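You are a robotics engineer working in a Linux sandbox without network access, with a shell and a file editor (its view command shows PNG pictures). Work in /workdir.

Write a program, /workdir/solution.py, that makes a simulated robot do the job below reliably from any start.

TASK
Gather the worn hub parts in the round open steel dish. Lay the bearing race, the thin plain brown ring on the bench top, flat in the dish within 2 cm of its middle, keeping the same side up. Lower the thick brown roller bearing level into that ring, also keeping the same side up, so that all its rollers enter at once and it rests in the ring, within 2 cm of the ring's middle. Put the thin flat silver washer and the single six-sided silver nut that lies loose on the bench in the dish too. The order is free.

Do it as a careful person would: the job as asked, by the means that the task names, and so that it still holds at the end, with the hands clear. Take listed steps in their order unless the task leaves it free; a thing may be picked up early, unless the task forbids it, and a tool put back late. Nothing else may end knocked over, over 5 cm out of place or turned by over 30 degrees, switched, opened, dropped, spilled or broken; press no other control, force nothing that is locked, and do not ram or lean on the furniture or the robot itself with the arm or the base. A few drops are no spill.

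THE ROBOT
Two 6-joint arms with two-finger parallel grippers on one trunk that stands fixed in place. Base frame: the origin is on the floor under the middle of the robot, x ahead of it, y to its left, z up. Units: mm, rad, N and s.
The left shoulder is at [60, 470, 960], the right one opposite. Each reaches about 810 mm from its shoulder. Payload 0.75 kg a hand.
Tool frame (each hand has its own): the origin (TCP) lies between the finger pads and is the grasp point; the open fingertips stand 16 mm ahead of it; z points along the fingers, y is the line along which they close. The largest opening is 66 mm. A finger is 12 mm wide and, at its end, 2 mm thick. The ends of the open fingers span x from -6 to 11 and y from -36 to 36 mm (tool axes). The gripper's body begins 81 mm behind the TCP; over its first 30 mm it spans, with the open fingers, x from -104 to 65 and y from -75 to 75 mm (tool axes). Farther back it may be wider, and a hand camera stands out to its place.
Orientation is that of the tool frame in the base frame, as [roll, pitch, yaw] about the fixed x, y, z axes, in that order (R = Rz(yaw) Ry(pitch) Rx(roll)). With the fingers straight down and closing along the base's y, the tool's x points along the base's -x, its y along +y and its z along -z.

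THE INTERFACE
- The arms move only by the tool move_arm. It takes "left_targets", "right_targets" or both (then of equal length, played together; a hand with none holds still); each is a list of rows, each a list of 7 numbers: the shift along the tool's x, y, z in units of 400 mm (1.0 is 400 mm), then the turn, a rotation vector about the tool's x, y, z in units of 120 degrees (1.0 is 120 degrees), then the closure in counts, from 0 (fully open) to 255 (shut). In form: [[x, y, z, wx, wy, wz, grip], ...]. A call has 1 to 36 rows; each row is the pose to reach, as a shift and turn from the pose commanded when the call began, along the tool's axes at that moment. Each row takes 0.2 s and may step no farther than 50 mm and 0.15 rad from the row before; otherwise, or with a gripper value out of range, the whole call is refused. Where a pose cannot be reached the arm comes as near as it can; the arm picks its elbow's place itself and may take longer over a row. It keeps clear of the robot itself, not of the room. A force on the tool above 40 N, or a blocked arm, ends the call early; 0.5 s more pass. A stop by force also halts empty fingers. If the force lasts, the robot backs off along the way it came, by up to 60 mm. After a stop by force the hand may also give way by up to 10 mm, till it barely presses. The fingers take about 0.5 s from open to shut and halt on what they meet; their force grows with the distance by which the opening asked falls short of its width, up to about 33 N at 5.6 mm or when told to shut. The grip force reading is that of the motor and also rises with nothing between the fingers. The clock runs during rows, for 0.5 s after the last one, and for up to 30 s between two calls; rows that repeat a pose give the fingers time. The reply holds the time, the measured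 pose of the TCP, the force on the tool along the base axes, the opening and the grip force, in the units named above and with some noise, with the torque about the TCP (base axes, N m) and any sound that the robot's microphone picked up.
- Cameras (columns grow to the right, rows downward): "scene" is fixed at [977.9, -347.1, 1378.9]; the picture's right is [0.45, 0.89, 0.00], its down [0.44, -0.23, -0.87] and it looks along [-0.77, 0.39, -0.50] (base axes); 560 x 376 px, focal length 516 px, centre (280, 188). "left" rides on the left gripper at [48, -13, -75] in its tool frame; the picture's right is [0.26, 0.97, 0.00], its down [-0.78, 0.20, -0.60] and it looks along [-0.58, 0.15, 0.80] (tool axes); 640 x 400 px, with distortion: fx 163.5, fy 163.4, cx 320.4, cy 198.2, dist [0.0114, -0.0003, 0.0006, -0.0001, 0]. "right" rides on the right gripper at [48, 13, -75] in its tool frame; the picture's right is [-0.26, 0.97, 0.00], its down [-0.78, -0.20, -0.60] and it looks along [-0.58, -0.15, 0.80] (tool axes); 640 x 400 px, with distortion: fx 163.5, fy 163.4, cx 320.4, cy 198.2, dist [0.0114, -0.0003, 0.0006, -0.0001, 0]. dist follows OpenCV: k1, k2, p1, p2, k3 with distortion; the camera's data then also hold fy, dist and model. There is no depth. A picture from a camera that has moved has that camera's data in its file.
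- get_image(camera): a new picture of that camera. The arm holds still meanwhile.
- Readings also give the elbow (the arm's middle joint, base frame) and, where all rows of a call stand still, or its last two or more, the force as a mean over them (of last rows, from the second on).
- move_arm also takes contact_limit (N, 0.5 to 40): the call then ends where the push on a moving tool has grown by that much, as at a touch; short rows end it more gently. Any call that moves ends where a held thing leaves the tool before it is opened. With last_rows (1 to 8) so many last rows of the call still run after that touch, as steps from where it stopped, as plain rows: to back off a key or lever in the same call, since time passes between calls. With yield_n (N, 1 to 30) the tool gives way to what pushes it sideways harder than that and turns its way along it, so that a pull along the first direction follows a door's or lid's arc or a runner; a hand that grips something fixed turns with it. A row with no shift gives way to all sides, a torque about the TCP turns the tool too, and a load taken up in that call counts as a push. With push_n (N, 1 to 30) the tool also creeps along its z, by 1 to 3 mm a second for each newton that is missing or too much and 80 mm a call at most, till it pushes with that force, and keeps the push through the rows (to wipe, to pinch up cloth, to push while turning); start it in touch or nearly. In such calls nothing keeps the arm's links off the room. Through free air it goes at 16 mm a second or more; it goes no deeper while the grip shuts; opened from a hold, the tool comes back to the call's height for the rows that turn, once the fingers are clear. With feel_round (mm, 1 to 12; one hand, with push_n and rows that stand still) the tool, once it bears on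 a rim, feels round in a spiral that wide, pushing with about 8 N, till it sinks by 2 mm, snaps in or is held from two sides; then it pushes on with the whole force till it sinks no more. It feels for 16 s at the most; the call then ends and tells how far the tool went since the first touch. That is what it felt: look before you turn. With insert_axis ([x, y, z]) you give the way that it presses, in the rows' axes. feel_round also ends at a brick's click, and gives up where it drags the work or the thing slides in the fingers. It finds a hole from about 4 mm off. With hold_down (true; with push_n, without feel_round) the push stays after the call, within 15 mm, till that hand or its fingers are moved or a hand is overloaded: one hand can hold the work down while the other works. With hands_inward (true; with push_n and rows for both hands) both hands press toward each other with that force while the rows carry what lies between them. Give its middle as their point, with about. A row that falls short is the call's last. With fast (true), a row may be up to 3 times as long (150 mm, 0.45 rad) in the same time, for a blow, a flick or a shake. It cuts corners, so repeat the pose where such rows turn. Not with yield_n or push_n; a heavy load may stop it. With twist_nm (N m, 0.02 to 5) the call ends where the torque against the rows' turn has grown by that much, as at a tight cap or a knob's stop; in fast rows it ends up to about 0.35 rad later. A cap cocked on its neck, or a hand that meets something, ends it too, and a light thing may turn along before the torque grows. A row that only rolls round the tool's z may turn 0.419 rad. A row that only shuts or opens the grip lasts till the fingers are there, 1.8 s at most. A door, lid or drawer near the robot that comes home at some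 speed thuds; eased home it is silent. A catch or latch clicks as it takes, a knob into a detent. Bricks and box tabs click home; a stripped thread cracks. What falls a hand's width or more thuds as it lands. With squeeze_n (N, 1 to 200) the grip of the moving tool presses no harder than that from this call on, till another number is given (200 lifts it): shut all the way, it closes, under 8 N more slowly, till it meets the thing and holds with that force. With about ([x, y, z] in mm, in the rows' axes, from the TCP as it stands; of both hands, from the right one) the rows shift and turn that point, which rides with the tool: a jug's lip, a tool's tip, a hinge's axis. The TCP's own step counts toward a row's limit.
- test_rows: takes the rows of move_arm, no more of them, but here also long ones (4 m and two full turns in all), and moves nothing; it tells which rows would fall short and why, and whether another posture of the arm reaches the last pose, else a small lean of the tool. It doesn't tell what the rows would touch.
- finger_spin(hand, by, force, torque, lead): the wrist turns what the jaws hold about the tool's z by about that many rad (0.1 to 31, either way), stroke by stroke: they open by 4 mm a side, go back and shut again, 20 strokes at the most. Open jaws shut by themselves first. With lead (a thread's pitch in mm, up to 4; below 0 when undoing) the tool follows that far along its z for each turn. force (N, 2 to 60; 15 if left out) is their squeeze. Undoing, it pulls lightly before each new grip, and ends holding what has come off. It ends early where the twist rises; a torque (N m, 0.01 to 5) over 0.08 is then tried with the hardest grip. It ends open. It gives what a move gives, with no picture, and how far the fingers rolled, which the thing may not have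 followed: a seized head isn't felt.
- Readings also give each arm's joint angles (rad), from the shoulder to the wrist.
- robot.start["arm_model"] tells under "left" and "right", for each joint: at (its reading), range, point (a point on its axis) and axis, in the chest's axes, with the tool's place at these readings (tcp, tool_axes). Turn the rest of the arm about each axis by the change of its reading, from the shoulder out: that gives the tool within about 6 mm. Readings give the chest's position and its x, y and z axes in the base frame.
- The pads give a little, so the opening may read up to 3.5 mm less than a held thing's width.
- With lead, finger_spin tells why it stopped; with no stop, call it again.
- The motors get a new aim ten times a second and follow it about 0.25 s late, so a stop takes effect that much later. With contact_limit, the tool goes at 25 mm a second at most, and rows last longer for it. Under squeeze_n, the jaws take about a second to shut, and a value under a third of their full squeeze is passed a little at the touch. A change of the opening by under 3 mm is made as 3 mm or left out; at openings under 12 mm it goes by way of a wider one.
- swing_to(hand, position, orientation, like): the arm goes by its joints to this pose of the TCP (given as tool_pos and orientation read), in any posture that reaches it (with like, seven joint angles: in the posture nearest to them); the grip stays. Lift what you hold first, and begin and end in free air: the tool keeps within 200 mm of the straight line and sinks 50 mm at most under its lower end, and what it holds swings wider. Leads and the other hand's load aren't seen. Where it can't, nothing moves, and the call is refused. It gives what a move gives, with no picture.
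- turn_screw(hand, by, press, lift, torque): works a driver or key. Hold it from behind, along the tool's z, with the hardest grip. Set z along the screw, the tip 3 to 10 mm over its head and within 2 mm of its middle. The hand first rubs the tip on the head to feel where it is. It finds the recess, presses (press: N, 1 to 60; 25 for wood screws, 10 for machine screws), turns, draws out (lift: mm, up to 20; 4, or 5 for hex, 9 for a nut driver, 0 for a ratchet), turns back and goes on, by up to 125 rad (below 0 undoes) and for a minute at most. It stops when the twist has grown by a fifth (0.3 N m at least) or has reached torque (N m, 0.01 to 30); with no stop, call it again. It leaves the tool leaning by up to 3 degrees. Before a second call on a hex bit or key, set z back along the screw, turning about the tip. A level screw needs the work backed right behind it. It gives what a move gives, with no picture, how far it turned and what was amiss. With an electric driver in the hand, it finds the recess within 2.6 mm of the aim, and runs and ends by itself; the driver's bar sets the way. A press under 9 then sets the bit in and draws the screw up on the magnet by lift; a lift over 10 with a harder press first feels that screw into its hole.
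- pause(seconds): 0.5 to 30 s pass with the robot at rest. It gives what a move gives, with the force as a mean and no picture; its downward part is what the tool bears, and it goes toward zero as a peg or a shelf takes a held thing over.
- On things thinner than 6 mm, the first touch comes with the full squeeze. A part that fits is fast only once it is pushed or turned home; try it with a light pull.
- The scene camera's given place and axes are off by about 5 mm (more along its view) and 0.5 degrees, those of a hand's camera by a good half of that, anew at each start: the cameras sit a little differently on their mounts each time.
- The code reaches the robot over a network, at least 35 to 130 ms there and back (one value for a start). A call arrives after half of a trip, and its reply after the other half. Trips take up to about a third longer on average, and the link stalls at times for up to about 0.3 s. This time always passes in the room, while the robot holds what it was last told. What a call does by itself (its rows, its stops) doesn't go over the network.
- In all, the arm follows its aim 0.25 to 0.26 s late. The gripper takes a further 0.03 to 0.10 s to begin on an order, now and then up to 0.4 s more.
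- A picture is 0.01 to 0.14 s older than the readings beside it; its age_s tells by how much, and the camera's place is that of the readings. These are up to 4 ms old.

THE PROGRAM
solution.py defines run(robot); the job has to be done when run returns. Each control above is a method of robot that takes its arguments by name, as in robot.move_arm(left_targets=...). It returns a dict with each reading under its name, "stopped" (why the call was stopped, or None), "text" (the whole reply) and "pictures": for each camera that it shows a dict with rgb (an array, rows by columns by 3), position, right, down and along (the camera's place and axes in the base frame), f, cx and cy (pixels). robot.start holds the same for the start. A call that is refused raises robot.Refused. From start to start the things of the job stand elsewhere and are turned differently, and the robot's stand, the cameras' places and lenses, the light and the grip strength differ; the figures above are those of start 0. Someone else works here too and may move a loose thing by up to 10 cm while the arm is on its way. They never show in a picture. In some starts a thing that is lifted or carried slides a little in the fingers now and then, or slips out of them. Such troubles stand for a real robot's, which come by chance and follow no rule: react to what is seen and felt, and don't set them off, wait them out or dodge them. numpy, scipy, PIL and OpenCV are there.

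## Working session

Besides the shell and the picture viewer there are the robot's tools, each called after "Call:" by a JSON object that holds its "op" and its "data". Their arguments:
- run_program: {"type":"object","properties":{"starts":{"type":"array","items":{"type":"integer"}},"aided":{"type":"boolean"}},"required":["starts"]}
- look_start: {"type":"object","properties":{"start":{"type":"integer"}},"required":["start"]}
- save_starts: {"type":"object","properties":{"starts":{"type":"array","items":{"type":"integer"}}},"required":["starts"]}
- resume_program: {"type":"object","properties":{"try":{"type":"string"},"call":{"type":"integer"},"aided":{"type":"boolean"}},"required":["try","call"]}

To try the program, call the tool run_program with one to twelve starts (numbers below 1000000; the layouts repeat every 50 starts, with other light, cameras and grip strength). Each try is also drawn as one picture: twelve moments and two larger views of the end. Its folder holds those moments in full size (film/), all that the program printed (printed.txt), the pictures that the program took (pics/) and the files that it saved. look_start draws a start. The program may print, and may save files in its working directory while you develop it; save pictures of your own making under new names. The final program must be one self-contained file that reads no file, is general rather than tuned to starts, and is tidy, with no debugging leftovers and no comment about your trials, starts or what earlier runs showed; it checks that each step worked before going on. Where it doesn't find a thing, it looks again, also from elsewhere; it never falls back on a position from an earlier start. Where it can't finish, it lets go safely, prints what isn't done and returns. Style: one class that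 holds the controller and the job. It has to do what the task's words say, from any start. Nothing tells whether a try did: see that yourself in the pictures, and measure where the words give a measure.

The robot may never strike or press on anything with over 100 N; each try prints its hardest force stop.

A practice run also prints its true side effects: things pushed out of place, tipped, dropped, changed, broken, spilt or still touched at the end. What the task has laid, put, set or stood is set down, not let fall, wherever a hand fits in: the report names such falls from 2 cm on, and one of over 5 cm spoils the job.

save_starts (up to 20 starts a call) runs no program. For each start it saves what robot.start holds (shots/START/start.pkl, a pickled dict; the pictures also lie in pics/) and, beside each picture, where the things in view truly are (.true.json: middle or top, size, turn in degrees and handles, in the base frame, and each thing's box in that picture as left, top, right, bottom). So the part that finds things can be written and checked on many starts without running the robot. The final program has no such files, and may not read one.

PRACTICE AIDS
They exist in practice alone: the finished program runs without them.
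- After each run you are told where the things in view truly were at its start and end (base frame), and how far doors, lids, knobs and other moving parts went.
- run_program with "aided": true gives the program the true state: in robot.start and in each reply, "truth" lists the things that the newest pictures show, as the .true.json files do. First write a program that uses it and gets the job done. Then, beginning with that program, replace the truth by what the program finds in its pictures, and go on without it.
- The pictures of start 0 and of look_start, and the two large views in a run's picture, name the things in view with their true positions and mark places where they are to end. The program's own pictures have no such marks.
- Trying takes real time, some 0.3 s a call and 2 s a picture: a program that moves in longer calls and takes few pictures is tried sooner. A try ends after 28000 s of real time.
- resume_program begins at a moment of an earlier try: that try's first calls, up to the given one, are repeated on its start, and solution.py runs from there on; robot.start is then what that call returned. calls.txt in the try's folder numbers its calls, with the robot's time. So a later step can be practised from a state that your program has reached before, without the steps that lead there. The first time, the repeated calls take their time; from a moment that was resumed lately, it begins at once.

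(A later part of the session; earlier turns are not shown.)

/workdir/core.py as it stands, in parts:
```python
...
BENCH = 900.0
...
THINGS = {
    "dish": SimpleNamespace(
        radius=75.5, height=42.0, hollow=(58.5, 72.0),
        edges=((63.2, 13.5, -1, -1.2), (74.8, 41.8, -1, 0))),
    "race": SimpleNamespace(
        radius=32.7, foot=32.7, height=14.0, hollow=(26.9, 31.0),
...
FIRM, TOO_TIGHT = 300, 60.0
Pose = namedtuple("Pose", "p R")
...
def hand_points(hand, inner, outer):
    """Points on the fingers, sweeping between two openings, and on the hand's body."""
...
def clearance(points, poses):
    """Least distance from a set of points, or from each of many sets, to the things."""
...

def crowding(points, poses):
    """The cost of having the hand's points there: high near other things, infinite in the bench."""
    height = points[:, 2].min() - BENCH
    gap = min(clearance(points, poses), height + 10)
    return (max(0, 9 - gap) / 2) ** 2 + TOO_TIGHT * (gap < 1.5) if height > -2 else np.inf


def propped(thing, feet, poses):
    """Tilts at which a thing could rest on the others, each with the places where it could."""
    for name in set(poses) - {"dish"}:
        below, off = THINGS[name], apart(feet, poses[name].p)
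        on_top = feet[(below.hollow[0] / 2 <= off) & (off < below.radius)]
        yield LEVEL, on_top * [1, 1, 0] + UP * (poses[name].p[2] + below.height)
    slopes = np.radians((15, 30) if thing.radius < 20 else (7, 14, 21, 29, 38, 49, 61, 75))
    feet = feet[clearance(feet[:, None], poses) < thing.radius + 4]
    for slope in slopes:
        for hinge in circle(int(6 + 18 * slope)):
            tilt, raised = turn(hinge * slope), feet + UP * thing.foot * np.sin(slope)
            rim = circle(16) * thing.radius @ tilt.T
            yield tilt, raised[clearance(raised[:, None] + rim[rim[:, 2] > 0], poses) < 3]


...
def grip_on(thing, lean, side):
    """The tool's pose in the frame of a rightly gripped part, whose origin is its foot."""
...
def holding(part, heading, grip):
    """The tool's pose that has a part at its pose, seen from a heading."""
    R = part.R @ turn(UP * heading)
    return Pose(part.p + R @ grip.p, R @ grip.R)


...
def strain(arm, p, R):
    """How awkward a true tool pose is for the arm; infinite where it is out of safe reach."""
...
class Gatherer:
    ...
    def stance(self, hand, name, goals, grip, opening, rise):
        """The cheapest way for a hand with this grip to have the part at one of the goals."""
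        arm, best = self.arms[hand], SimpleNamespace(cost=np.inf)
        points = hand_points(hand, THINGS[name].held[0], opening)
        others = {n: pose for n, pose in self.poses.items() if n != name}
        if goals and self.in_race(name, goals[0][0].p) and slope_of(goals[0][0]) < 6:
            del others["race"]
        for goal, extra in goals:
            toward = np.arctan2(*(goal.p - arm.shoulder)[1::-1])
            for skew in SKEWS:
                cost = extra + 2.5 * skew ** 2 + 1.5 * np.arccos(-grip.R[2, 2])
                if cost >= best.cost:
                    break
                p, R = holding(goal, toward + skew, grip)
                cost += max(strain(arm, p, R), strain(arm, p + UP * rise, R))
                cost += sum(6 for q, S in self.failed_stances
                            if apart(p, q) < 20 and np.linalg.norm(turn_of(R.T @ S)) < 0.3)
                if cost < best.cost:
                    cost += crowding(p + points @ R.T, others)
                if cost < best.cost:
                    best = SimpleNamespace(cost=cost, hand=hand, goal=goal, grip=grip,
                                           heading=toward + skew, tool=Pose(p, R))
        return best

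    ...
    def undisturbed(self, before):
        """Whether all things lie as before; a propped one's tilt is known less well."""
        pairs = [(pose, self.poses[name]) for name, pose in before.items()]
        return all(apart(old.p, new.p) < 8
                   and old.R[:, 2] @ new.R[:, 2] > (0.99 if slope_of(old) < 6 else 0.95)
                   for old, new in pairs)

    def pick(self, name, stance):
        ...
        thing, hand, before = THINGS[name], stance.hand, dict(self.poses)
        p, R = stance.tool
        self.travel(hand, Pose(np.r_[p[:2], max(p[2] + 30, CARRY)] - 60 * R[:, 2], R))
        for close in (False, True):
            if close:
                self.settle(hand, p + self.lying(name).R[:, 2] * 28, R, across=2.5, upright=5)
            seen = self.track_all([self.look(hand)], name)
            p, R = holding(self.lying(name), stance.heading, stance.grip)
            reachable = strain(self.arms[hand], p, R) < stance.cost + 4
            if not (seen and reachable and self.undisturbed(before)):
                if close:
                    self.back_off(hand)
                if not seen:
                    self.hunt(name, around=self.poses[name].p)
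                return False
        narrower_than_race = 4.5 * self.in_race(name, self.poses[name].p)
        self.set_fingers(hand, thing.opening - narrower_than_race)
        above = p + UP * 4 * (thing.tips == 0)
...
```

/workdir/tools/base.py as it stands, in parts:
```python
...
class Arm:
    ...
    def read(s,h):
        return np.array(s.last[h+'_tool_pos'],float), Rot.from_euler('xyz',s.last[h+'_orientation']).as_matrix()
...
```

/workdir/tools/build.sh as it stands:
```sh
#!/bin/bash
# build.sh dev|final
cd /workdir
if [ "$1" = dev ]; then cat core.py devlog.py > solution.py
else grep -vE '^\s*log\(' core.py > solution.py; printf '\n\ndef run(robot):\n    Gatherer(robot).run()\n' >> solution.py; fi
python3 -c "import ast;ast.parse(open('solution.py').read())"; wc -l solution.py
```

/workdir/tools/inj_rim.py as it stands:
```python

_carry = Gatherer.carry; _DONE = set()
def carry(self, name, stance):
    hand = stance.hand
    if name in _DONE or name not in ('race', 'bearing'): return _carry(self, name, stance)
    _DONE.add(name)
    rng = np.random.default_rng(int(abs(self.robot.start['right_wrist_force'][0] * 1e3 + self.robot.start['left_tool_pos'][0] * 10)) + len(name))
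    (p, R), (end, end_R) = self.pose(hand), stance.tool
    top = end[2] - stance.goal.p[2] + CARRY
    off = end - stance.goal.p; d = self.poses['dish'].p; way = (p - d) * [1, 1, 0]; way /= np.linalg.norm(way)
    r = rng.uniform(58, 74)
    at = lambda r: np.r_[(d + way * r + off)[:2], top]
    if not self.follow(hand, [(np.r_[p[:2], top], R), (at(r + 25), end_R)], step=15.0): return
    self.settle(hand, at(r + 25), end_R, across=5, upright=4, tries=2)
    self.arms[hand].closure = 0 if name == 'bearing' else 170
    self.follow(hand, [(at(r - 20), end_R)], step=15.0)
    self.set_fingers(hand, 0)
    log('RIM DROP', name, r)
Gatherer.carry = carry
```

```bash
cd /workdir && python3 - <<'E'
s=open('core.py').read()
old=s[s.index('def crowding('):s.index('def propped(')]
new='''def crowding(points, p, R, poses):
    """The cost of a tool pose for the hand's points: high near things, infinite in the bench."""
    placed, on_fingers = p + points @ R.T, points[:, 2] > -40
    heights = placed[:, 2] - BENCH
    gap = min(clearance(placed, poses), (heights + 10 * on_fingers).min())
    return (max(0, 9 - gap) / 2) ** 2 + TOO_TIGHT * (gap < 1.5) if heights.min() > -2 else np.inf


'''
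s=s.replace(old,new)
s=s.replace("cost += crowding(p + points @ R.T, others)","cost += crowding(points, p, R, others)")
s=s.replace("heading=toward + skew, tool=Pose(p, R))","heading=toward + skew, tool=Pose(p, R), points=points)")
s=s.replace("""            reachable = strain(self.arms[hand], p, R) < stance.cost + 4
""","""            cost = strain(self.arms[hand], p, R) + crowding(stance.points, p, R, {})
""").replace("if not (seen and reachable and self.undisturbed(before)):","if not (seen and cost < stance.cost + 4 and self.undisturbed(before)):")
open('core.py','w').write(s)
E
grep -n "crowding" core.py; awk 'length>100' core.py | grep -v 'log('; OMP_NUM_THREADS=1 python3 /tmp/sim.py race,b74,b63; tools/build.sh dev; cat tools/inj_rim.py >> solution.py
```

```text
418:def crowding(points, p, R, poses):
1031:                    cost += crowding(points, p, R, others)
1141:            cost = strain(self.arms[hand], p, R) + crowding(stance.points, p, R, {})
cost lean roll1 bendmin bendmax roll2 | gap pick lift carry | height | partgap | err
race (470, -70) -140 [28.99 20.    0.27  0.53  1.61  2.8   6.9   9.08 41.81 28.69  2.57  0.    0.  ]
race (520, -115) -140 [35.08 13.    0.27  0.36  1.59  2.74  5.96  9.11 40.73 28.91  2.69  0.    0.  ]
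race (520, -115) 165 [ 6.91 20.    1.01  0.71  1.57  0.59 16.96 21.89 22.74 -1.56 20.22  0.    0.  ]
race (520, -115) 140 [ 4.85 20.    0.87  1.2   1.57  0.38 16.86 21.76 22.68 -1.25 19.31  0.    0.  ]
race (480, -225) -90 [ 3.25  6.    1.01  1.14  1.53  1.3  16.34 21.2  21.3  -0.47 17.3   0.    0.  ]
race (480, -225) 115 [ 4.   20.    0.82  1.02  1.68  0.15 16.96 21.89 22.67 -1.56 18.7   0.    0.  ]
race (560, 0) 165 [13.92 39.    0.62  0.53  1.56  2.42 17.84 22.73 21.83 -1.67 19.92  0.    0.  ]
race (480, 90) -140 [ 4.77 13.    0.81  1.37  1.69  0.44 16.14 20.96 23.04 -0.18 18.43  0.    0.  ]
race (480, 90) 140 [33.45 13.    0.42  0.36  1.61  2.77  5.91  9.12 35.79 28.97  2.75  0.    0.  ]
race flagged 9 of 48
b74 (470, -70) -140 [17.36 33.    1.41  0.35  1.58  2.58 21.89 26.44 22.34 -1.76 21.7   0.    0.  ]
b74 (520, -115) -140 [17.51 33.    1.3   0.33  1.56  2.58 22.07 26.29 21.97 -0.96 21.47  0.    0.  ]
b74 (440, 20) -140 [ 4.84 45.    0.84  0.96  1.58  1.2  22.49 26.02 20.46 -0.37 16.37  0.    0.  ]
b74 (440, 20) -165 [ 4.95 33.    1.09  0.85  1.57  0.67 22.15 26.23 21.33 -0.63 16.03  0.    0.  ]
b74 (480, -225) -90 [ 5.47 33.    1.18  0.76  1.58  0.63 21.87 26.46 21.67 -1.87 15.48  0.    0.  ]
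b74 (560, 0) -140 [23.6  33.    1.24  0.36  1.58  2.83 21.99 26.35 44.8  -1.29 29.5   0.    0.  ]
b74 (560, 0) 140 [24.07 33.    1.2   0.55  1.59  2.82 21.99 26.35 45.2  -1.29 31.19  0.    0.  ]
b74 (480, 90) -115 [ 7.06 55.    1.1   0.87  1.57  1.53 22.47 26.04 20.56 -1.45 16.16  0.    0.  ]
b74 (480, 90) 140 [17.51 33.    1.38  0.35  1.59  2.6  22.09 26.27 21.21 -0.86 21.19  0.    0.  ]
b74 flagged 9 of 48
b63 (470, -70) -90 [ 4.38 20.    1.31  0.66  1.57  0.29 15.19 23.24 22.08 -1.12 16.99  0.    0.  ]
b63 (470, -70) -140 [11.14 55.    0.9   0.92  1.55  1.17 14.16 21.67 22.16 -0.7  17.61  0.    0.  ]
b63 (470, -70) -165 [ 4.65 39.    1.03  0.69  1.55  0.42 14.85 22.76 22.33 -0.95 17.32  0.    0.  ]
b63 (470, -70) 140 [ 1.85 27.    1.1   1.01  1.56  0.27 15.32 23.32 22.65 -1.72 16.77  0.    0.  ]
b63 (470, -70) 115 [ 4.44 50.    1.03  0.9   1.56  1.34 14.44 22.2  22.5  -1.02 16.94  0.    0.  ]
b63 (520, -115) -140 none
b63 (440, 20) -115 [10.81 55.    1.06  0.88  1.56  1.48 14.08 21.43 22.53 -0.2  17.39  0.    0.  ]
b63 (440, 20) -140 [ 2.07 33.    0.98  0.85  1.56  0.25 14.68 22.59 23.   -0.74 17.16  0.    0.  ]
b63 (440, 20) -165 [ 2.76 27.    1.23  0.88  1.56  0.18 15.33 23.33 22.21 -1.73 17.21  0.    0.  ]
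b63 (440, 20) 165 [ 2.96 33.    1.2   0.8   1.56  0.24 14.97 22.93 22.33 -1.23 17.21  0.    0.  ]
b63 (440, 20) 115 [18.37 20.    1.24  0.47  1.55  2.71 14.74 22.72 23.75 -0.15 22.29  0.    0.  ]
b63 (480, -225) -165 [16.79 20.    1.38  0.43  1.58  2.6  14.8  22.81 25.43 -0.31 22.47  0.    0.  ]
b63 (480, -225) 140 [ 2.27 20.    1.16  1.04  1.57  0.11 14.94 22.97 22.97 -0.61 16.81  0.    0.  ]
b63 (480, 90) -115 [ 3.89 50.    1.04  0.89  1.56  1.39 14.6  22.42 22.35 -1.45 17.49  0.    0.  ]
b63 (480, 90) -140 [ 1.94 27.    1.1   0.98  1.56  0.28 15.51 23.49 22.43 -1.94 17.17  0.    0.  ]
b63 (480, 90) 165 [ 6.98 45.    0.99  0.58  1.55  0.54 14.71 22.58 22.3  -1.19 17.25  0.    0.  ]
b63 (480, 90) 140 none
b63 (480, 90) 90 [ 4.26 20.    1.29  0.71  1.57  0.31 14.96 22.99 22.4  -0.66 16.45  0.    0.  ]
b63 flagged 16 of 48
1436 solution.py
```

Call:
{"op": "run_program", "data": {"starts": [360], "aided": true}}

```text
start 360: the program ran to its end; ended at 401 s after 189 calls; force stops 0; side effects: none; picture: runs/055_start360/film.png
truly, at the start (base frame, mm): worn bearing race middle [450.0, 60.0, 907.0], turned -90.0 degrees; dish top [503.0, -70.0, 914.0], turned 90.0 degrees; used outer wheel bearing middle [457.0, -217.0, 908.0], turned 118.0 degrees; flat washer middle [332.0, -26.0, 901.0], turned -38.0 degrees; parts dish middle [503.0, -70.0, 921.0], turned 90.0 degrees; large hex nut middle [370.0, -150.0, 905.0], turned -90.0 degrees; hand ratchet middle [550.0, 268.0, 910.0], turned -90.0 degrees; grease brush middle [398.0, 413.0, 904.0], turned -89.0 degrees
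truly, at the end (base frame, mm): worn bearing race middle [508.0, -76.0, 921.0], turned -177.0 degrees; dish top [503.0, -70.0, 914.0], turned 90.0 degrees; used outer wheel bearing middle [508.0, -76.0, 926.0], turned -155.0 degrees; flat washer middle [536.0, -35.0, 915.0], turned -31.0 degrees; parts dish middle [503.0, -70.0, 921.0], turned 90.0 degrees; large hex nut middle [553.0, -70.0, 919.0], turned -97.0 degrees; short socket middle [625.0, -500.0, 918.0], turned -109.0 degrees; short socket middle [633.0, -474.0, 918.0], turned -105.0 degrees; short socket middle [618.0, -524.0, 918.0], turned -35.0 degrees; short socket middle [610.0, -545.0, 917.0], turned -139.0 degrees; short socket middle [641.0, -446.0, 918.0], turned -103.0 degrees; short socket middle [604.0, -566.0, 917.0], turned -107.0 degrees; short socket middle [599.0, -586.0, 917.0], turned -131.0 degrees; socket tray middle [654.0, -468.0, 919.0], turned -105.0 degrees; deep socket middle [669.0, -492.0, 935.0], turned -85.0 degrees; deep socket middle [678.0, -465.0, 935.0], turned -113.0 degrees
truly, parts that move: hand ratchet reverse lever turns from -30 (shut) to 30 (open) degrees: -30 at the start, -30 to -30 on the way, -30 at the end; hand ratchet drive square turns from 0 (shut) to 360 (open) degrees: -0 at the start, -0 to -0 on the way, -0 at the end; cordless ratchet trigger slides from 0 (shut) to 4 (open) mm: -0 at the start, -0 to -0 on the way, -0 at the end; cordless ratchet reverse lever turns from -30 (shut) to 30 (open) degrees: -30 at the start, -30 to -30 on the way, -30 at the end; cordless ratchet drive square turns from 0 (shut) to 360 (open) degrees: 0 at the start, 0 to 0 on the way, 0 at the end; universal joint head turns from -28 (shut) to 28 (open) degrees: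 13 at the start, 13 to 13 on the way, 13 at the end
All parts are in the dish.
```

```bash
cd /workdir && python3 - <<'E'
s=open('core.py').read()
old=s[s.index('def crowding('):s.index('def propped(')]
new='''def crowding(points, p, R, poses):
    """The cost of a tool pose: high near things, and near the bench but for the fingertips."""
    placed, near_tips = p + points @ R.T, np.interp(points[:, 2], (-13, 15.5), (0, 10))
    heights = placed[:, 2] - BENCH
    gap = min(clearance(placed, poses), (heights + near_tips).min())
    return (max(0, 9 - gap) / 2) ** 2 + TOO_TIGHT * (gap < 1.5) if heights.min() > -2 else np.inf


'''
s=s.replace(old,new)
open('core.py','w').write(s)
E
OMP_NUM_THREADS=1 python3 /tmp/sim.py race,b74,b63; tools/build.sh dev; cat tools/inj_rim.py >> solution.py
python3 - <<'E'
import sys; sys.path.insert(0,'/workdir')
import core as c, numpy as np
for n,th in c.THINGS.items():
    if n=='dish': continue
    print(n,[round(float(c.crowding(c.hand_points('right',th.held[0],th.opening),*c.holding(c.Pose(np.array([400,0,900.]),c.LEVEL),0,c.grip_on(th,l,th.sides[0])),{})),2) for l in c.LEANS])
E
```

```text
cost lean roll1 bendmin bendmax roll2 | gap pick lift carry | height | partgap | err
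race (470, -70) -140 [28.99 20.    0.27  0.53  1.61  2.8   6.9   9.08 41.81 28.69  2.57  0.    0.  ]
race (520, -115) -140 [35.08 13.    0.27  0.36  1.59  2.74  5.96  9.11 40.73 28.91  2.69  0.    0.  ]
race (520, -115) 165 [ 6.91 20.    1.01  0.71  1.57  0.59 16.96 21.89 22.74 -1.56 20.22  0.    0.  ]
race (520, -115) 140 [ 4.85 20.    0.87  1.2   1.57  0.38 16.86 21.76 22.68 -1.25 19.31  0.    0.  ]
race (480, -225) 115 [ 4.   20.    0.82  1.02  1.68  0.15 16.96 21.89 22.67 -1.56 18.7   0.    0.  ]
race (560, 0) 165 [13.92 39.    0.62  0.53  1.56  2.42 17.84 22.73 21.83 -1.67 19.92  0.    0.  ]
race (480, 90) -140 [ 4.77 13.    0.81  1.37  1.69  0.44 16.14 20.96 23.04 -0.18 18.43  0.    0.  ]
race (480, 90) 140 [33.45 13.    0.42  0.36  1.61  2.77  5.91  9.12 35.79 28.97  2.75  0.    0.  ]
race flagged 8 of 48
b74 (470, -70) -140 [21.86 45.    1.1   0.85  1.58  2.74 22.12 26.22 22.31 -1.59 21.43  0.    0.  ]
b74 (520, -115) -140 [20.5  39.    1.26  0.11  1.56  2.68 22.2  26.18 21.22 -0.9  23.53  0.    0.  ]
b74 (440, 20) -140 [ 4.84 45.    0.84  0.96  1.58  1.2  22.49 26.02 20.46 -0.37 16.37  0.    0.  ]
b74 (440, 20) -165 [ 6.29 39.    1.03  0.78  1.57  0.74 22.29 26.13 20.35 -0.57 16.47  0.    0.  ]
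b74 (560, 0) -140 [28.78 33.    1.24  0.36  1.58  2.83 21.99 26.35 44.8  -1.29 29.5   0.    0.  ]
b74 (480, 90) -115 [ 7.06 55.    1.1   0.87  1.57  1.53 22.47 26.04 20.56 -1.45 16.16  0.    0.  ]
b74 flagged 6 of 48
b63 (470, -70) -140 [11.58 55.    0.9   0.92  1.55  1.17 14.16 21.67 22.16 -0.7  17.61  0.    0.  ]
b63 (470, -70) -165 [ 6.03 39.    1.03  0.69  1.55  0.42 14.85 22.76 22.33 -0.95 17.32  0.    0.  ]
b63 (470, -70) 115 [ 5.84 50.    1.03  0.9   1.56  1.34 14.44 22.2  22.5  -1.02 16.94  0.    0.  ]
b63 (520, -115) -140 none
b63 (440, 20) -115 [10.81 55.    1.06  0.88  1.56  1.48 14.08 21.43 22.53 -0.2  17.39  0.    0.  ]
b63 (440, 20) -140 [ 3.04 39.    1.    0.78  1.56  0.64 14.56 22.41 22.49 -0.47 17.27  0.    0.  ]
b63 (440, 20) 165 [ 4.84 39.    1.24  0.65  1.55  0.25 14.84 22.76 22.33 -0.94 17.29  0.    0.  ]
b63 (480, -225) -165 [19.15 27.    1.23  0.47  1.58  2.66 14.53 22.41 25.6  -0.29 23.1   0.    0.  ]
b63 (480, -225) 140 [ 3.85 33.    1.23  0.79  1.56  0.63 14.5  22.35 22.16 -0.37 16.99  0.    0.  ]
b63 (480, 90) 165 [ 9.07 45.    0.99  0.58  1.55  0.54 14.71 22.58 22.3  -1.19 17.25  0.    0.  ]
b63 (480, 90) 140 none
b63 flagged 9 of 48
1436 solution.py
race [0.0, 0.0, 0.0, 0.0, 0.0, 0.0, 0.0, 0.0, 0.0]
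bearing [0.0, 0.0, 0.0, 0.0, 0.0, 0.0, 0.0, 0.0, 0.0]
washer [0.0, 0.0, 0.0, 0.0, 0.0, 0.0, 0.0, 0.0, 0.06]
nut [0.0, 0.0, 0.0, 0.0, 0.0, 0.0, 0.0, 0.0, 0.0]
flipped race [0.0, 0.0, 0.0, 0.0, 0.0, 0.0, 0.0, 0.0, 0.0]
flipped bearing [0.0, 0.0, 0.0, 0.0, 0.0, 0.0, 0.0, 0.0, 0.06]
```

Call:
{"op": "run_program", "data": {"starts": [302,353,355,357,358,361,362,363], "aided": true}}

```text
start 302: the program ran to its end; ended at 315 s after 155 calls; force stops 0; side effects: none; picture: runs/056_start302/film.png
truly, at the start (base frame, mm): worn bearing race middle [306.0, -47.0, 907.0], turned -133.0 degrees; dish top [470.0, -67.0, 914.0], turned -98.0 degrees; used outer wheel bearing middle [368.0, -375.0, 908.0], turned 6.0 degrees; flat washer middle [272.0, -154.0, 901.0], turned 35.0 degrees; parts dish middle [470.0, -67.0, 921.0], turned -98.0 degrees; large hex nut middle [320.0, -200.0, 905.0], turned -90.0 degrees; red shop rag middle [380.0, 529.0, 903.0], its own corners [[261.0, 644.0, 901.0], [266.0, 417.0, 901.0], [499.0, 418.0, 901.0], [500.0, 644.0, 901.0]], 97% lying open; grease brush middle [349.0, 363.0, 904.0], turned -89.0 degrees; hub dust cap middle [560.0, 530.0, 920.0], turned -90.0 degrees; hand ratchet drive square middle [500.0, 310.0, 921.0], turned to -0.0 degrees (shut 0.0, open 360.0); hand ratchet reverse lever middle [496.0, 281.0, 919.0], turned to -30.0 degrees (shut -30.0, open 30.0); hub dust cap middle [580.0, 620.0, 920.0], turned -90.0 degrees; cordless ratchet drive square middle [630.0, 350.0, 931.0], turned to 0.0 degrees (shut 0.0, open 360.0); hand ratchet middle [500.0, 218.0, 910.0], turned -90.0 degrees; short socket middle [591.0, -496.0, 918.0], turned -103.0 degrees; short socket middle [583.0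, -524.0, 918.0], turned -105.0 degrees
truly, at the end (base frame, mm): dish top [470.0, -67.0, 914.0], turned -99.0 degrees; used outer wheel bearing middle [470.0, -53.0, 926.0], turned 100.0 degrees; parts dish middle [470.0, -67.0, 921.0], turned -99.0 degrees; grease brush middle [349.0, 363.0, 904.0], turned -89.0 degrees; red shop rag middle [380.0, 529.0, 903.0], its own corners [[261.0, 644.0, 901.0], [266.0, 417.0, 901.0], [499.0, 418.0, 901.0], [500.0, 644.0, 901.0]], 97% lying open; hand ratchet drive square middle [500.0, 310.0, 921.0], turned to -0.0 degrees (shut 0.0, open 360.0); hand ratchet reverse lever middle [496.0, 281.0, 919.0], turned to -30.0 degrees (shut -30.0, open 30.0); hand ratchet middle [500.0, 218.0, 910.0], turned -90.0 degrees; hub dust cap middle [560.0, 530.0, 920.0], turned -90.0 degrees; short socket middle [591.0, -496.0, 918.0], turned -103.0 degrees; short socket middle [583.0, -524.0, 918.0], turned -105.0 degrees; cordless ratchet drive square middle [630.0, 350.0, 931.0], turned to 0.0 degrees (shut 0.0, open 360.0); cordless ratchet reverse lever middle [626.0, 319.0, 929.0], turned to -30.0 degrees (shut -30.0, open 30.0); socket tray middle [604.0, -518.0, 919.0], turned -105.0 degrees; deep socket middle [636.0, -488.0, 935.0], turned -83.0 degrees; deep socket middle [628.0, -515.0, 935.0], turned -113.0 degrees
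truly, parts that move: hand ratchet drive square turns from 0 (shut) to 360 (open) degrees: -0 at the start, -0 to -0 on the way, -0 at the end; hand ratchet reverse lever turns from -30 (shut) to 30 (open) degrees: -30 at the start, -30 to -30 on the way, -30 at the end; cordless ratchet drive square turns from 0 (shut) to 360 (open) degrees: 0 at the start, 0 to 0 on the way, 0 at the end; cordless ratchet trigger slides from 0 (shut) to 4 (open) mm: -0 at the start, -0 to -0 on the way, -0 at the end; cordless ratchet reverse lever turns from -30 (shut) to 30 (open) degrees: -30 at the start, -30 to -30 on the way, -30 at the end
All parts are in the dish.

start 353: the program ran to its end; ended at 287 s after 149 calls; force stops 0; side effects: none; picture: runs/056_start353/film.png
truly, at the start (base frame, mm): worn bearing race middle [414.0, 53.0, 907.0], turned 3.0 degrees; dish top [478.0, -98.0, 914.0], turned 17.0 degrees; used outer wheel bearing middle [378.0, -250.0, 908.0], turned 122.0 degrees; flat washer middle [279.0, -129.0, 901.0], turned 150.0 degrees; parts dish middle [478.0, -98.0, 921.0], turned 17.0 degrees; large hex nut middle [320.0, -150.0, 905.0], turned -90.0 degrees; grease brush middle [349.0, 413.0, 904.0], turned -89.0 degrees; red shop rag middle [380.0, 579.0, 903.0], its own corners [[261.0, 694.0, 901.0], [266.0, 467.0, 901.0], [499.0, 468.0, 901.0], [500.0, 694.0, 901.0]], 97% lying open; hub dust cap middle [560.0, 580.0, 920.0], turned -90.0 degrees; cordless ratchet drive square middle [630.0, 400.0, 931.0], turned to 0.0 degrees (shut 0.0, open 360.0); hand ratchet middle [500.0, 268.0, 910.0], turned -90.0 degrees; cordless ratchet reverse lever middle [626.0, 369.0, 929.0], turned to -30.0 degrees (shut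 -30.0, open 30.0); hub dust cap middle [580.0, 670.0, 920.0], turned -90.0 degrees; short socket middle [591.0, -446.0, 918.0], turned -103.0 degrees; cordless ratchet middle [630.0, 289.0, 921.0], turned 100.0 degrees; short socket middle [583.0, -474.0, 918.0], turned -105.0 degrees
truly, at the end (base frame, mm): worn bearing race middle [489.0, -90.0, 921.0], turned 0.0 degrees; dish top [479.0, -99.0, 914.0], turned 17.0 degrees; used outer wheel bearing middle [489.0, -89.0, 926.0], turned -13.0 degrees; parts dish middle [479.0, -99.0, 921.0], turned 17.0 degrees; large hex nut middle [435.0, -99.0, 919.0], turned -135.0 degrees; grease brush middle [349.0, 413.0, 904.0], turned -89.0 degrees; hand ratchet drive square middle [500.0, 360.0, 921.0], turned to -0.0 degrees (shut 0.0, open 360.0); hand ratchet reverse lever middle [496.0, 331.0, 919.0], turned to -30.0 degrees (shut -30.0, open 30.0); red shop rag middle [380.0, 579.0, 903.0], its own corners [[261.0, 694.0, 901.0], [266.0, 467.0, 901.0], [499.0, 468.0, 901.0], [500.0, 694.0, 901.0]], 97% lying open; hand ratchet middle [500.0, 268.0, 910.0], turned -90.0 degrees; short socket middle [583.0, -474.0, 918.0], turned -105.0 degrees; short socket middle [574.0, -500.0, 918.0], turned -109.0 degrees; short socket middle [591.0, -446.0, 918.0], turned -103.0 degrees; short socket middle [568.0, -524.0, 918.0], turned -35.0 degrees; socket tray middle [604.0, -468.0, 919.0], turned -105.0 degrees; hub dust cap middle [560.0, 580.0, 920.0], turned -90.0 degrees
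truly, parts that move: cordless ratchet drive square turns from 0 (shut) to 360 (open) degrees: 0 at the start, 0 to 0 on the way, 0 at the end; cordless ratchet reverse lever turns from -30 (shut) to 30 (open) degrees: -30 at the start, -30 to -30 on the way, -30 at the end; cordless ratchet trigger slides from 0 (shut) to 4 (open) mm: -0 at the start, -0 to -0 on the way, -0 at the end; hand ratchet drive square turns from 0 (shut) to 360 (open) degrees: -0 at the start, -0 to -0 on the way, -0 at the end; hand ratchet reverse lever turns from -30 (shut) to 30 (open) degrees: -30 at the start, -30 to -30 on the way, -30 at the end
All parts are in the dish.

start 355: the program ran to its end; ended at 620 s after 230 calls; force stops 3, the hardest at 40 N; side effects: old bearing tipped; picture: runs/056_start355/film.png
truly, at the start (base frame, mm): worn bearing race middle [468.0, 108.0, 907.0], turned -123.0 degrees; dish top [457.0, -48.0, 914.0], turned 83.0 degrees; used outer wheel bearing middle [355.0, -248.0, 908.0], turned 155.0 degrees; flat washer middle [316.0, 82.0, 901.0], turned 87.0 degrees; parts dish middle [457.0, -48.0, 921.0], turned 83.0 degrees; large hex nut middle [320.0, -100.0, 905.0], turned -90.0 degrees; hand ratchet middle [500.0, 318.0, 910.0], turned -90.0 degrees; battery pack middle [630.0, 199.0, 921.0], turned 97.0 degrees; short socket middle [591.0, -396.0, 918.0], turned -103.0 degrees; short socket middle [583.0, -424.0, 918.0], turned -105.0 degrees; grease brush middle [349.0, 463.0, 904.0], turned -89.0 degrees; hand ratchet drive square middle [500.0, 410.0, 921.0], turned to -0.0 degrees (shut 0.0, open 360.0); short socket middle [574.0, -450.0, 918.0], turned -109.0 degrees; deep socket middle [658.0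, -321.0, 935.0], turned 95.0 degrees; deep socket middle [652.0, -342.0, 935.0], turned 25.0 degrees; deep socket middle [664.0, -300.0, 935.0], turned 15.0 degrees
truly, at the end (base frame, mm): worn bearing race middle [463.0, -47.0, 921.0], turned 124.0 degrees; dish top [457.0, -48.0, 914.0], turned 84.0 degrees; used outer wheel bearing middle [395.0, -115.0, 925.0], turned 158.0 degrees; flat washer middle [425.0, -79.0, 915.0], turned 62.0 degrees; parts dish middle [457.0, -48.0, 921.0], turned 84.0 degrees; large hex nut middle [492.0, -83.0, 919.0], turned -112.0 degrees; hand ratchet middle [500.0, 318.0, 910.0], turned -90.0 degrees; short socket middle [568.0, -474.0, 918.0], turned -35.0 degrees; short socket middle [560.0, -495.0, 917.0], turned -139.0 degrees; short socket middle [574.0, -450.0, 918.0], turned -109.0 degrees; short socket middle [554.0, -516.0, 917.0], turned -107.0 degrees; short socket middle [583.0, -424.0, 918.0], turned -105.0 degrees; short socket middle [549.0, -536.0, 917.0], turned -131.0 degrees; short socket middle [591.0, -396.0, 918.0], turned -103.0 degrees; short socket middle [543.0, -556.0, 917.0], turned -111.0 degrees; socket tray middle [604.0, -418.0, 919.0], turned -105.0 degrees
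truly, parts that move: hand ratchet drive square turns from 0 (shut) to 360 (open) degrees: -0 at the start, -0 to -0 on the way, -0 at the end; universal joint head turns from -28 (shut) to 28 (open) degrees: 13 at the start, 13 to 13 on the way, 13 at the end; cordless ratchet trigger slides from 0 (shut) to 4 (open) mm: -0 at the start, -0 to -0 on the way, -0 at the end; hand ratchet reverse lever turns from -30 (shut) to 30 (open) degrees: -30 at the start, -30 to -30 on the way, -30 at the end; cordless ratchet reverse lever turns from -30 (shut) to 30 (open) degrees: -30 at the start, -30 to -30 on the way, -30 at the end; cordless ratchet drive square turns from 0 (shut) to 360 (open) degrees: 0 at the start, 0 to 0 on the way, 0 at the end
Not in place: bearing

start 357: the program ran to its end; ended at 485 s after 193 calls; force stops 0; side effects: none; picture: runs/056_start357/film.png
truly, at the start (base frame, mm): worn bearing race middle [359.0, 43.0, 907.0], turned 1.0 degrees; dish top [460.0, -80.0, 914.0], turned -90.0 degrees; used outer wheel bearing middle [331.0, -320.0, 908.0], turned 83.0 degrees; flat washer middle [287.0, -108.0, 901.0], turned 148.0 degrees; parts dish middle [460.0, -80.0, 921.0], turned -90.0 degrees; large hex nut middle [320.0, -150.0, 905.0], turned -90.0 degrees; grease brush middle [348.0, 413.0, 904.0], turned -89.0 degrees; red shop rag middle [380.0, 579.0, 903.0], its own corners [[261.0, 694.0, 901.0], [266.0, 467.0, 901.0], [499.0, 468.0, 901.0], [500.0, 694.0, 901.0]], 97% lying open; hub dust cap middle [560.0, 580.0, 920.0], turned -90.0 degrees; cordless ratchet drive square middle [630.0, 400.0, 931.0], turned to 0.0 degrees (shut 0.0, open 360.0); hand ratchet middle [500.0, 268.0, 910.0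], turned -90.0 degrees; cordless ratchet reverse lever middle [626.0, 369.0, 929.0], turned to -30.0 degrees (shut -30.0, open 30.0); hub dust cap middle [580.0, 670.0, 920.0], turned -90.0 degrees; cordless ratchet middle [630.0, 289.0, 921.0], turned 100.0 degrees; cordless ratchet trigger middle [630.0, 240.0, 946.0], slid to -0.0 (shut 0.0, open 4.0); short socket middle [591.0, -446.0, 918.0], turned -103.0 degrees
truly, at the end (base frame, mm): worn bearing race middle [467.0, -69.0, 921.0], turned -56.0 degrees; dish top [460.0, -80.0, 914.0], turned -90.0 degrees; used outer wheel bearing middle [467.0, -69.0, 926.0], turned -67.0 degrees; parts dish middle [460.0, -80.0, 921.0], turned -90.0 degrees; large hex nut middle [472.0, -123.0, 919.0], turned -34.0 degrees; grease brush middle [348.0, 413.0, 904.0], turned -89.0 degrees; red shop rag middle [380.0, 579.0, 903.0], its own corners [[261.0, 694.0, 901.0], [266.0, 467.0, 901.0], [499.0, 468.0, 901.0], [500.0, 694.0, 901.0]], 97% lying open; hand ratchet middle [500.0, 268.0, 910.0], turned -90.0 degrees; short socket middle [583.0, -474.0, 918.0], turned -105.0 degrees; short socket middle [575.0, -500.0, 918.0], turned -109.0 degrees; short socket middle [591.0, -446.0, 918.0], turned -103.0 degrees; socket tray middle [604.0, -468.0, 919.0], turned -105.0 degrees; cordless ratchet reverse lever middle [626.0, 369.0, 929.0], turned to -30.0 degrees (shut -30.0, open 30.0); cordless ratchet drive square middle [630.0, 400.0, 931.0], turned to 0.0 degrees (shut 0.0, open 360.0); deep socket middle [619.0, -492.0, 935.0], turned -85.0 degrees; deep socket middle [628.0, -465.0, 935.0], turned -113.0 degrees
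truly, parts that move: cordless ratchet drive square turns from 0 (shut) to 360 (open) degrees: 0 at the start, 0 to 0 on the way, 0 at the end; cordless ratchet reverse lever turns from -30 (shut) to 30 (open) degrees: -30 at the start, -30 to -30 on the way, -30 at the end; cordless ratchet trigger slides from 0 (shut) to 4 (open) mm: -0 at the start, -0 to -0 on the way, -0 at the end; hand ratchet reverse lever turns from -30 (shut) to 30 (open) degrees: -30 at the start, -30 to -30 on the way, -30 at the end; hand ratchet drive square turns from 0 (shut) to 360 (open) degrees: -0 at the start, -0 to -0 on the way, -0 at the end
All parts are in the dish.

start 358: the program ran to its end; ended at 895 s after 307 calls; force stops 0; side effects: old bearing tipped; picture: runs/056_start358/film.png
truly, at the start (base frame, mm): worn bearing race middle [336.0, 223.0, 907.0], turned -2.0 degrees; dish top [460.0, 120.0, 914.0], turned -90.0 degrees; used outer wheel bearing middle [434.0, -30.0, 908.0], turned -54.0 degrees; flat washer middle [271.0, 134.0, 901.0], turned 102.0 degrees; parts dish middle [460.0, 120.0, 921.0], turned -90.0 degrees; large hex nut middle [320.0, 50.0, 905.0], turned -90.0 degrees; hand ratchet middle [500.0, 468.0, 910.0], turned -90.0 degrees; short socket middle [543.0, -406.0, 917.0], turned -111.0 degrees; short socket middle [549.0, -386.0, 917.0], turned -131.0 degrees; short socket middle [554.0, -366.0, 917.0], turned -107.0 degrees; short socket middle [560.0, -345.0, 917.0], turned -139.0 degrees; battery pack middle [630.0, 349.0, 921.0], turned 97.0 degrees; short socket middle [568.0, -324.0, 918.0], turned -35.0 degrees; cordless ratchet trigger middle [630.0, 440.0, 946.0], slid to -0.0 (shut 0.0, open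 4.0); grease brush middle [348.0, 613.0, 904.0], turned -89.0 degrees; short socket middle [575.0, -300.0, 918.0], turned -109.0 degrees
truly, at the end (base frame, mm): worn bearing race middle [464.0, 108.0, 921.0], turned -147.0 degrees; dish top [460.0, 120.0, 914.0], turned -90.0 degrees; used outer wheel bearing middle [447.0, -39.0, 925.0], turned 15.0 degrees; flat washer middle [440.0, 157.0, 915.0], turned 106.0 degrees; parts dish middle [460.0, 120.0, 921.0], turned -90.0 degrees; large hex nut middle [508.0, 120.0, 919.0], turned -30.0 degrees; hand ratchet middle [500.0, 468.0, 910.0], turned -90.0 degrees; short socket middle [543.0, -406.0, 917.0], turned -111.0 degrees; short socket middle [549.0, -386.0, 917.0], turned -131.0 degrees; short socket middle [554.0, -366.0, 917.0], turned -107.0 degrees; short socket middle [560.0, -345.0, 917.0], turned -139.0 degrees; short socket middle [568.0, -324.0, 918.0], turned -35.0 degrees; short socket middle [575.0, -300.0, 918.0], turned -109.0 degrees; short socket middle [583.0, -274.0, 918.0], turned -105.0 degrees; deep socket middle [619.0, -292.0, 935.0], turned -85.0 degrees; short socket middle [591.0, -246.0, 918.0], turned -103.0 degrees
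truly, parts that move: cordless ratchet trigger slides from 0 (shut) to 4 (open) mm: -0 at the start, -0 to -0 on the way, -0 at the end; hand ratchet reverse lever turns from -30 (shut) to 30 (open) degrees: -30 at the start, -30 to -30 on the way, -30 at the end
Not in place: bearing

start 361: the program ran to its end; ended at 706 s after 241 calls; force stops 0; side effects: old race tipped; old race doesn't lie flat; picture: runs/056_start361/film.png
truly, at the start (base frame, mm): worn bearing race middle [312.0, 107.0, 907.0], turned -37.0 degrees; dish top [479.0, 66.0, 914.0], turned -80.0 degrees; used outer wheel bearing middle [392.0, -286.0, 908.0], turned -149.0 degrees; flat washer middle [356.0, -11.0, 901.0], turned 46.0 degrees; parts dish middle [479.0, 66.0, 921.0], turned -80.0 degrees; large hex nut middle [320.0, -100.0, 905.0], turned -90.0 degrees; hand ratchet middle [500.0, 318.0, 910.0], turned -90.0 degrees; battery pack middle [630.0, 199.0, 921.0], turned 97.0 degrees; cordless ratchet trigger middle [630.0, 290.0, 946.0], slid to -0.0 (shut 0.0, open 4.0)
truly, at the end (base frame, mm): worn bearing race middle [377.0, -21.0, 933.0], turned 68.0 degrees; dish top [479.0, 66.0, 914.0], turned -80.0 degrees; used outer wheel bearing middle [392.0, -286.0, 908.0], turned -149.0 degrees; flat washer middle [448.0, 98.0, 915.0], turned 62.0 degrees; parts dish middle [479.0, 66.0, 921.0], turned -80.0 degrees; large hex nut middle [528.0, 66.0, 919.0], turned -25.0 degrees; hand ratchet middle [500.0, 318.0, 910.0], turned -90.0 degrees; short socket middle [568.0, -474.0, 918.0], turned -35.0 degrees; short socket middle [560.0, -495.0, 917.0], turned -139.0 degrees; short socket middle [575.0, -450.0, 918.0], turned -109.0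 degrees; short socket middle [554.0, -516.0, 917.0], turned -107.0 degrees; short socket middle [583.0, -424.0, 918.0], turned -105.0 degrees; short socket middle [591.0, -396.0, 918.0], turned -103.0 degrees; socket tray middle [604.0, -418.0, 919.0], turned -105.0 degrees; deep socket middle [619.0, -442.0, 935.0], turned -85.0 degrees; cordless ratchet reverse lever middle [626.0, 419.0, 929.0], turned to -30.0 degrees (shut -30.0, open 30.0)
truly, parts that move: cordless ratchet trigger slides from 0 (shut) to 4 (open) mm: -0 at the start, -0 to -0 on the way, -0 at the end; hand ratchet reverse lever turns from -30 (shut) to 30 (open) degrees: -30 at the start, -30 to -30 on the way, -30 at the end; hand ratchet drive square turns from 0 (shut) to 360 (open) degrees: -0 at the start, -0 to -0 on the way, -0 at the end; cordless ratchet reverse lever turns from -30 (shut) to 30 (open) degrees: -30 at the start, -30 to -30 on the way, -30 at the end; cordless ratchet drive square turns from 0 (shut) to 360 (open) degrees: 0 at the start, 0 to 0 on the way, 0 at the end; universal joint head turns from -28 (shut) to 28 (open) degrees: 13 at the start, 13 to 13 on the way, 13 at the end
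Not in place: race, bearing

start 362: the program ran to its end; ended at 440 s after 194 calls; force stops 0; side effects: none; picture: runs/056_start362/film.png
truly, at the start (base frame, mm): worn bearing race middle [342.0, 2.0, 907.0], turned -123.0 degrees; used outer wheel bearing middle [421.0, -364.0, 908.0], turned 60.0 degrees; flat washer middle [340.0, -82.0, 901.0], turned -84.0 degrees; parts dish middle [506.0, -90.0, 921.0], turned 14.0 degrees; large hex nut middle [370.0, -150.0, 905.0], turned -90.0 degrees; grease brush middle [398.0, 413.0, 904.0], turned -89.0 degrees; red shop rag middle [430.0, 579.0, 903.0], its own corners [[311.0, 694.0, 901.0], [316.0, 467.0, 901.0], [549.0, 468.0, 901.0], [550.0, 694.0, 901.0]], 97% lying open; hub dust cap middle [610.0, 580.0, 920.0], turned -90.0 degrees; hand ratchet middle [550.0, 268.0, 910.0], turned -90.0 degrees; cordless ratchet drive square middle [680.0, 400.0, 931.0], turned to 0.0 degrees (shut 0.0, open 360.0); cordless ratchet reverse lever middle [676.0, 369.0, 929.0], turned to -30.0 degrees (shut -30.0, open 30.0); hub dust cap middle [630.0, 670.0, 920.0], turned -90.0 degrees; cordless ratchet middle [680.0, 289.0, 921.0], turned 100.0 degrees; cordless ratchet trigger middle [680.0, 240.0, 946.0], slid to -0.0 (shut 0.0, open 4.0); short socket middle [641.0, -446.0, 918.0], turned -103.0 degrees; short socket middle [633.0, -474.0, 918.0], turned -105.0 degrees
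truly, at the end (base frame, mm): worn bearing race middle [517.0, -84.0, 921.0], turned -114.0 degrees; used outer wheel bearing middle [517.0, -84.0, 926.0], turned 140.0 degrees; parts dish middle [506.0, -90.0, 921.0], turned 14.0 degrees; large hex nut middle [463.0, -90.0, 919.0], turned -129.0 degrees; grease brush middle [398.0, 413.0, 904.0], turned -89.0 degrees; red shop rag middle [430.0, 579.0, 903.0], its own corners [[311.0, 694.0, 901.0], [316.0, 467.0, 901.0], [549.0, 468.0, 901.0], [550.0, 694.0, 901.0]], 97% lying open; hand ratchet drive square middle [550.0, 360.0, 921.0], turned to -0.0 degrees (shut 0.0, open 360.0); hand ratchet reverse lever middle [546.0, 331.0, 919.0], turned to -30.0 degrees (shut -30.0, open 30.0); hand ratchet middle [550.0, 268.0, 910.0], turned -90.0 degrees; short socket middle [625.0, -500.0, 918.0], turned -109.0 degrees; short socket middle [633.0, -474.0, 918.0], turned -105.0 degrees; short socket middle [618.0, -524.0, 918.0], turned -35.0 degrees; short socket middle [641.0, -446.0, 918.0], turned -103.0 degrees; socket tray middle [654.0, -468.0, 919.0], turned -105.0 degrees; deep socket middle [669.0, -492.0, 935.0], turned -85.0 degrees; deep socket middle [678.0, -465.0, 935.0], turned -113.0 degrees
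truly, parts that move: cordless ratchet drive square turns from 0 (shut) to 360 (open) degrees: 0 at the start, 0 to 0 on the way, 0 at the end; cordless ratchet reverse lever turns from -30 (shut) to 30 (open) degrees: -30 at the start, -30 to -30 on the way, -30 at the end; cordless ratchet trigger slides from 0 (shut) to 4 (open) mm: -0 at the start, -0 to -0 on the way, -0 at the end; hand ratchet drive square turns from 0 (shut) to 360 (open) degrees: -0 at the start, -0 to -0 on the way, -0 at the end; hand ratchet reverse lever turns from -30 (shut) to 30 (open) degrees: -30 at the start, -30 to -30 on the way, -30 at the end
All parts are in the dish.

start 363: the program ran to its end; ended at 419 s after 186 calls; force stops 0; side effects: none; picture: runs/056_start363/film.png
truly, at the start (base frame, mm): worn bearing race middle [462.0, 5.0, 907.0], turned 7.0 degrees; dish top [467.0, -142.0, 914.0], turned 95.0 degrees; used outer wheel bearing middle [300.0, -275.0, 908.0], turned -48.0 degrees; flat washer middle [308.0, -25.0, 901.0], turned 70.0 degrees; parts dish middle [467.0, -142.0, 921.0], turned 95.0 degrees; large hex nut middle [320.0, -200.0, 905.0], turned -90.0 degrees; red shop rag middle [380.0, 529.0, 903.0], its own corners [[261.0, 644.0, 901.0], [266.0, 417.0, 901.0], [499.0, 418.0, 901.0], [500.0, 644.0, 901.0]], 97% lying open; grease brush middle [349.0, 363.0, 904.0], turned -89.0 degrees; hub dust cap middle [560.0, 530.0, 920.0], turned -90.0 degrees; hand ratchet drive square middle [500.0, 310.0, 921.0], turned to -0.0 degrees (shut 0.0, open 360.0); hand ratchet reverse lever middle [496.0, 281.0, 919.0], turned to -30.0 degrees (shut -30.0, open 30.0); hub dust cap middle [580.0, 620.0, 920.0], turned -90.0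 degrees; short socket middle [591.0, -496.0, 918.0], turned -103.0 degrees; short socket middle [583.0, -524.0, 918.0], turned -105.0 degrees; cordless ratchet drive square middle [630.0, 350.0, 931.0], turned to 0.0 degrees (shut 0.0, open 360.0); short socket middle [574.0, -550.0, 918.0], turned -109.0 degrees
truly, at the end (base frame, mm): worn bearing race middle [470.0, -128.0, 921.0], turned -1.0 degrees; dish top [467.0, -142.0, 914.0], turned 94.0 degrees; used outer wheel bearing middle [470.0, -128.0, 926.0], turned 89.0 degrees; flat washer middle [458.0, -185.0, 915.0], turned 90.0 degrees; parts dish middle [467.0, -142.0, 921.0], turned 94.0 degrees; large hex nut middle [516.0, -143.0, 919.0], turned -125.0 degrees; grease brush middle [349.0, 363.0, 904.0], turned -89.0 degrees; red shop rag middle [380.0, 529.0, 903.0], its own corners [[261.0, 644.0, 901.0], [266.0, 417.0, 901.0], [499.0, 418.0, 901.0], [500.0, 644.0, 901.0]], 97% lying open; hand ratchet drive square middle [500.0, 310.0, 921.0], turned to -0.0 degrees (shut 0.0, open 360.0); hand ratchet middle [500.0, 218.0, 910.0], turned -90.0 degrees; short socket middle [591.0, -496.0, 918.0], turned -103.0 degrees; short socket middle [583.0, -524.0, 918.0], turned -105.0 degrees; short socket middle [574.0, -550.0, 918.0], turned -109.0 degrees; short socket middle [568.0, -574.0, 918.0], turned -35.0 degrees; cordless ratchet reverse lever middle [626.0, 319.0, 929.0], turned to -30.0 degrees (shut -30.0, open 30.0); socket tray middle [604.0, -518.0, 919.0], turned -105.0 degrees
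truly, parts that move: hand ratchet drive square turns from 0 (shut) to 360 (open) degrees: -0 at the start, -0 to -0 on the way, -0 at the end; hand ratchet reverse lever turns from -30 (shut) to 30 (open) degrees: -30 at the start, -30 to -30 on the way, -30 at the end; cordless ratchet drive square turns from 0 (shut) to 360 (open) degrees: 0 at the start, 0 to 0 on the way, 0 at the end; cordless ratchet reverse lever turns from -30 (shut) to 30 (open) degrees: -30 at the start, -30 to -30 on the way, -30 at the end; cordless ratchet trigger slides from 0 (shut) to 4 (open) mm: -0 at the start, -0 to -0 on the way, -0 at the end
All parts are in the dish.
```

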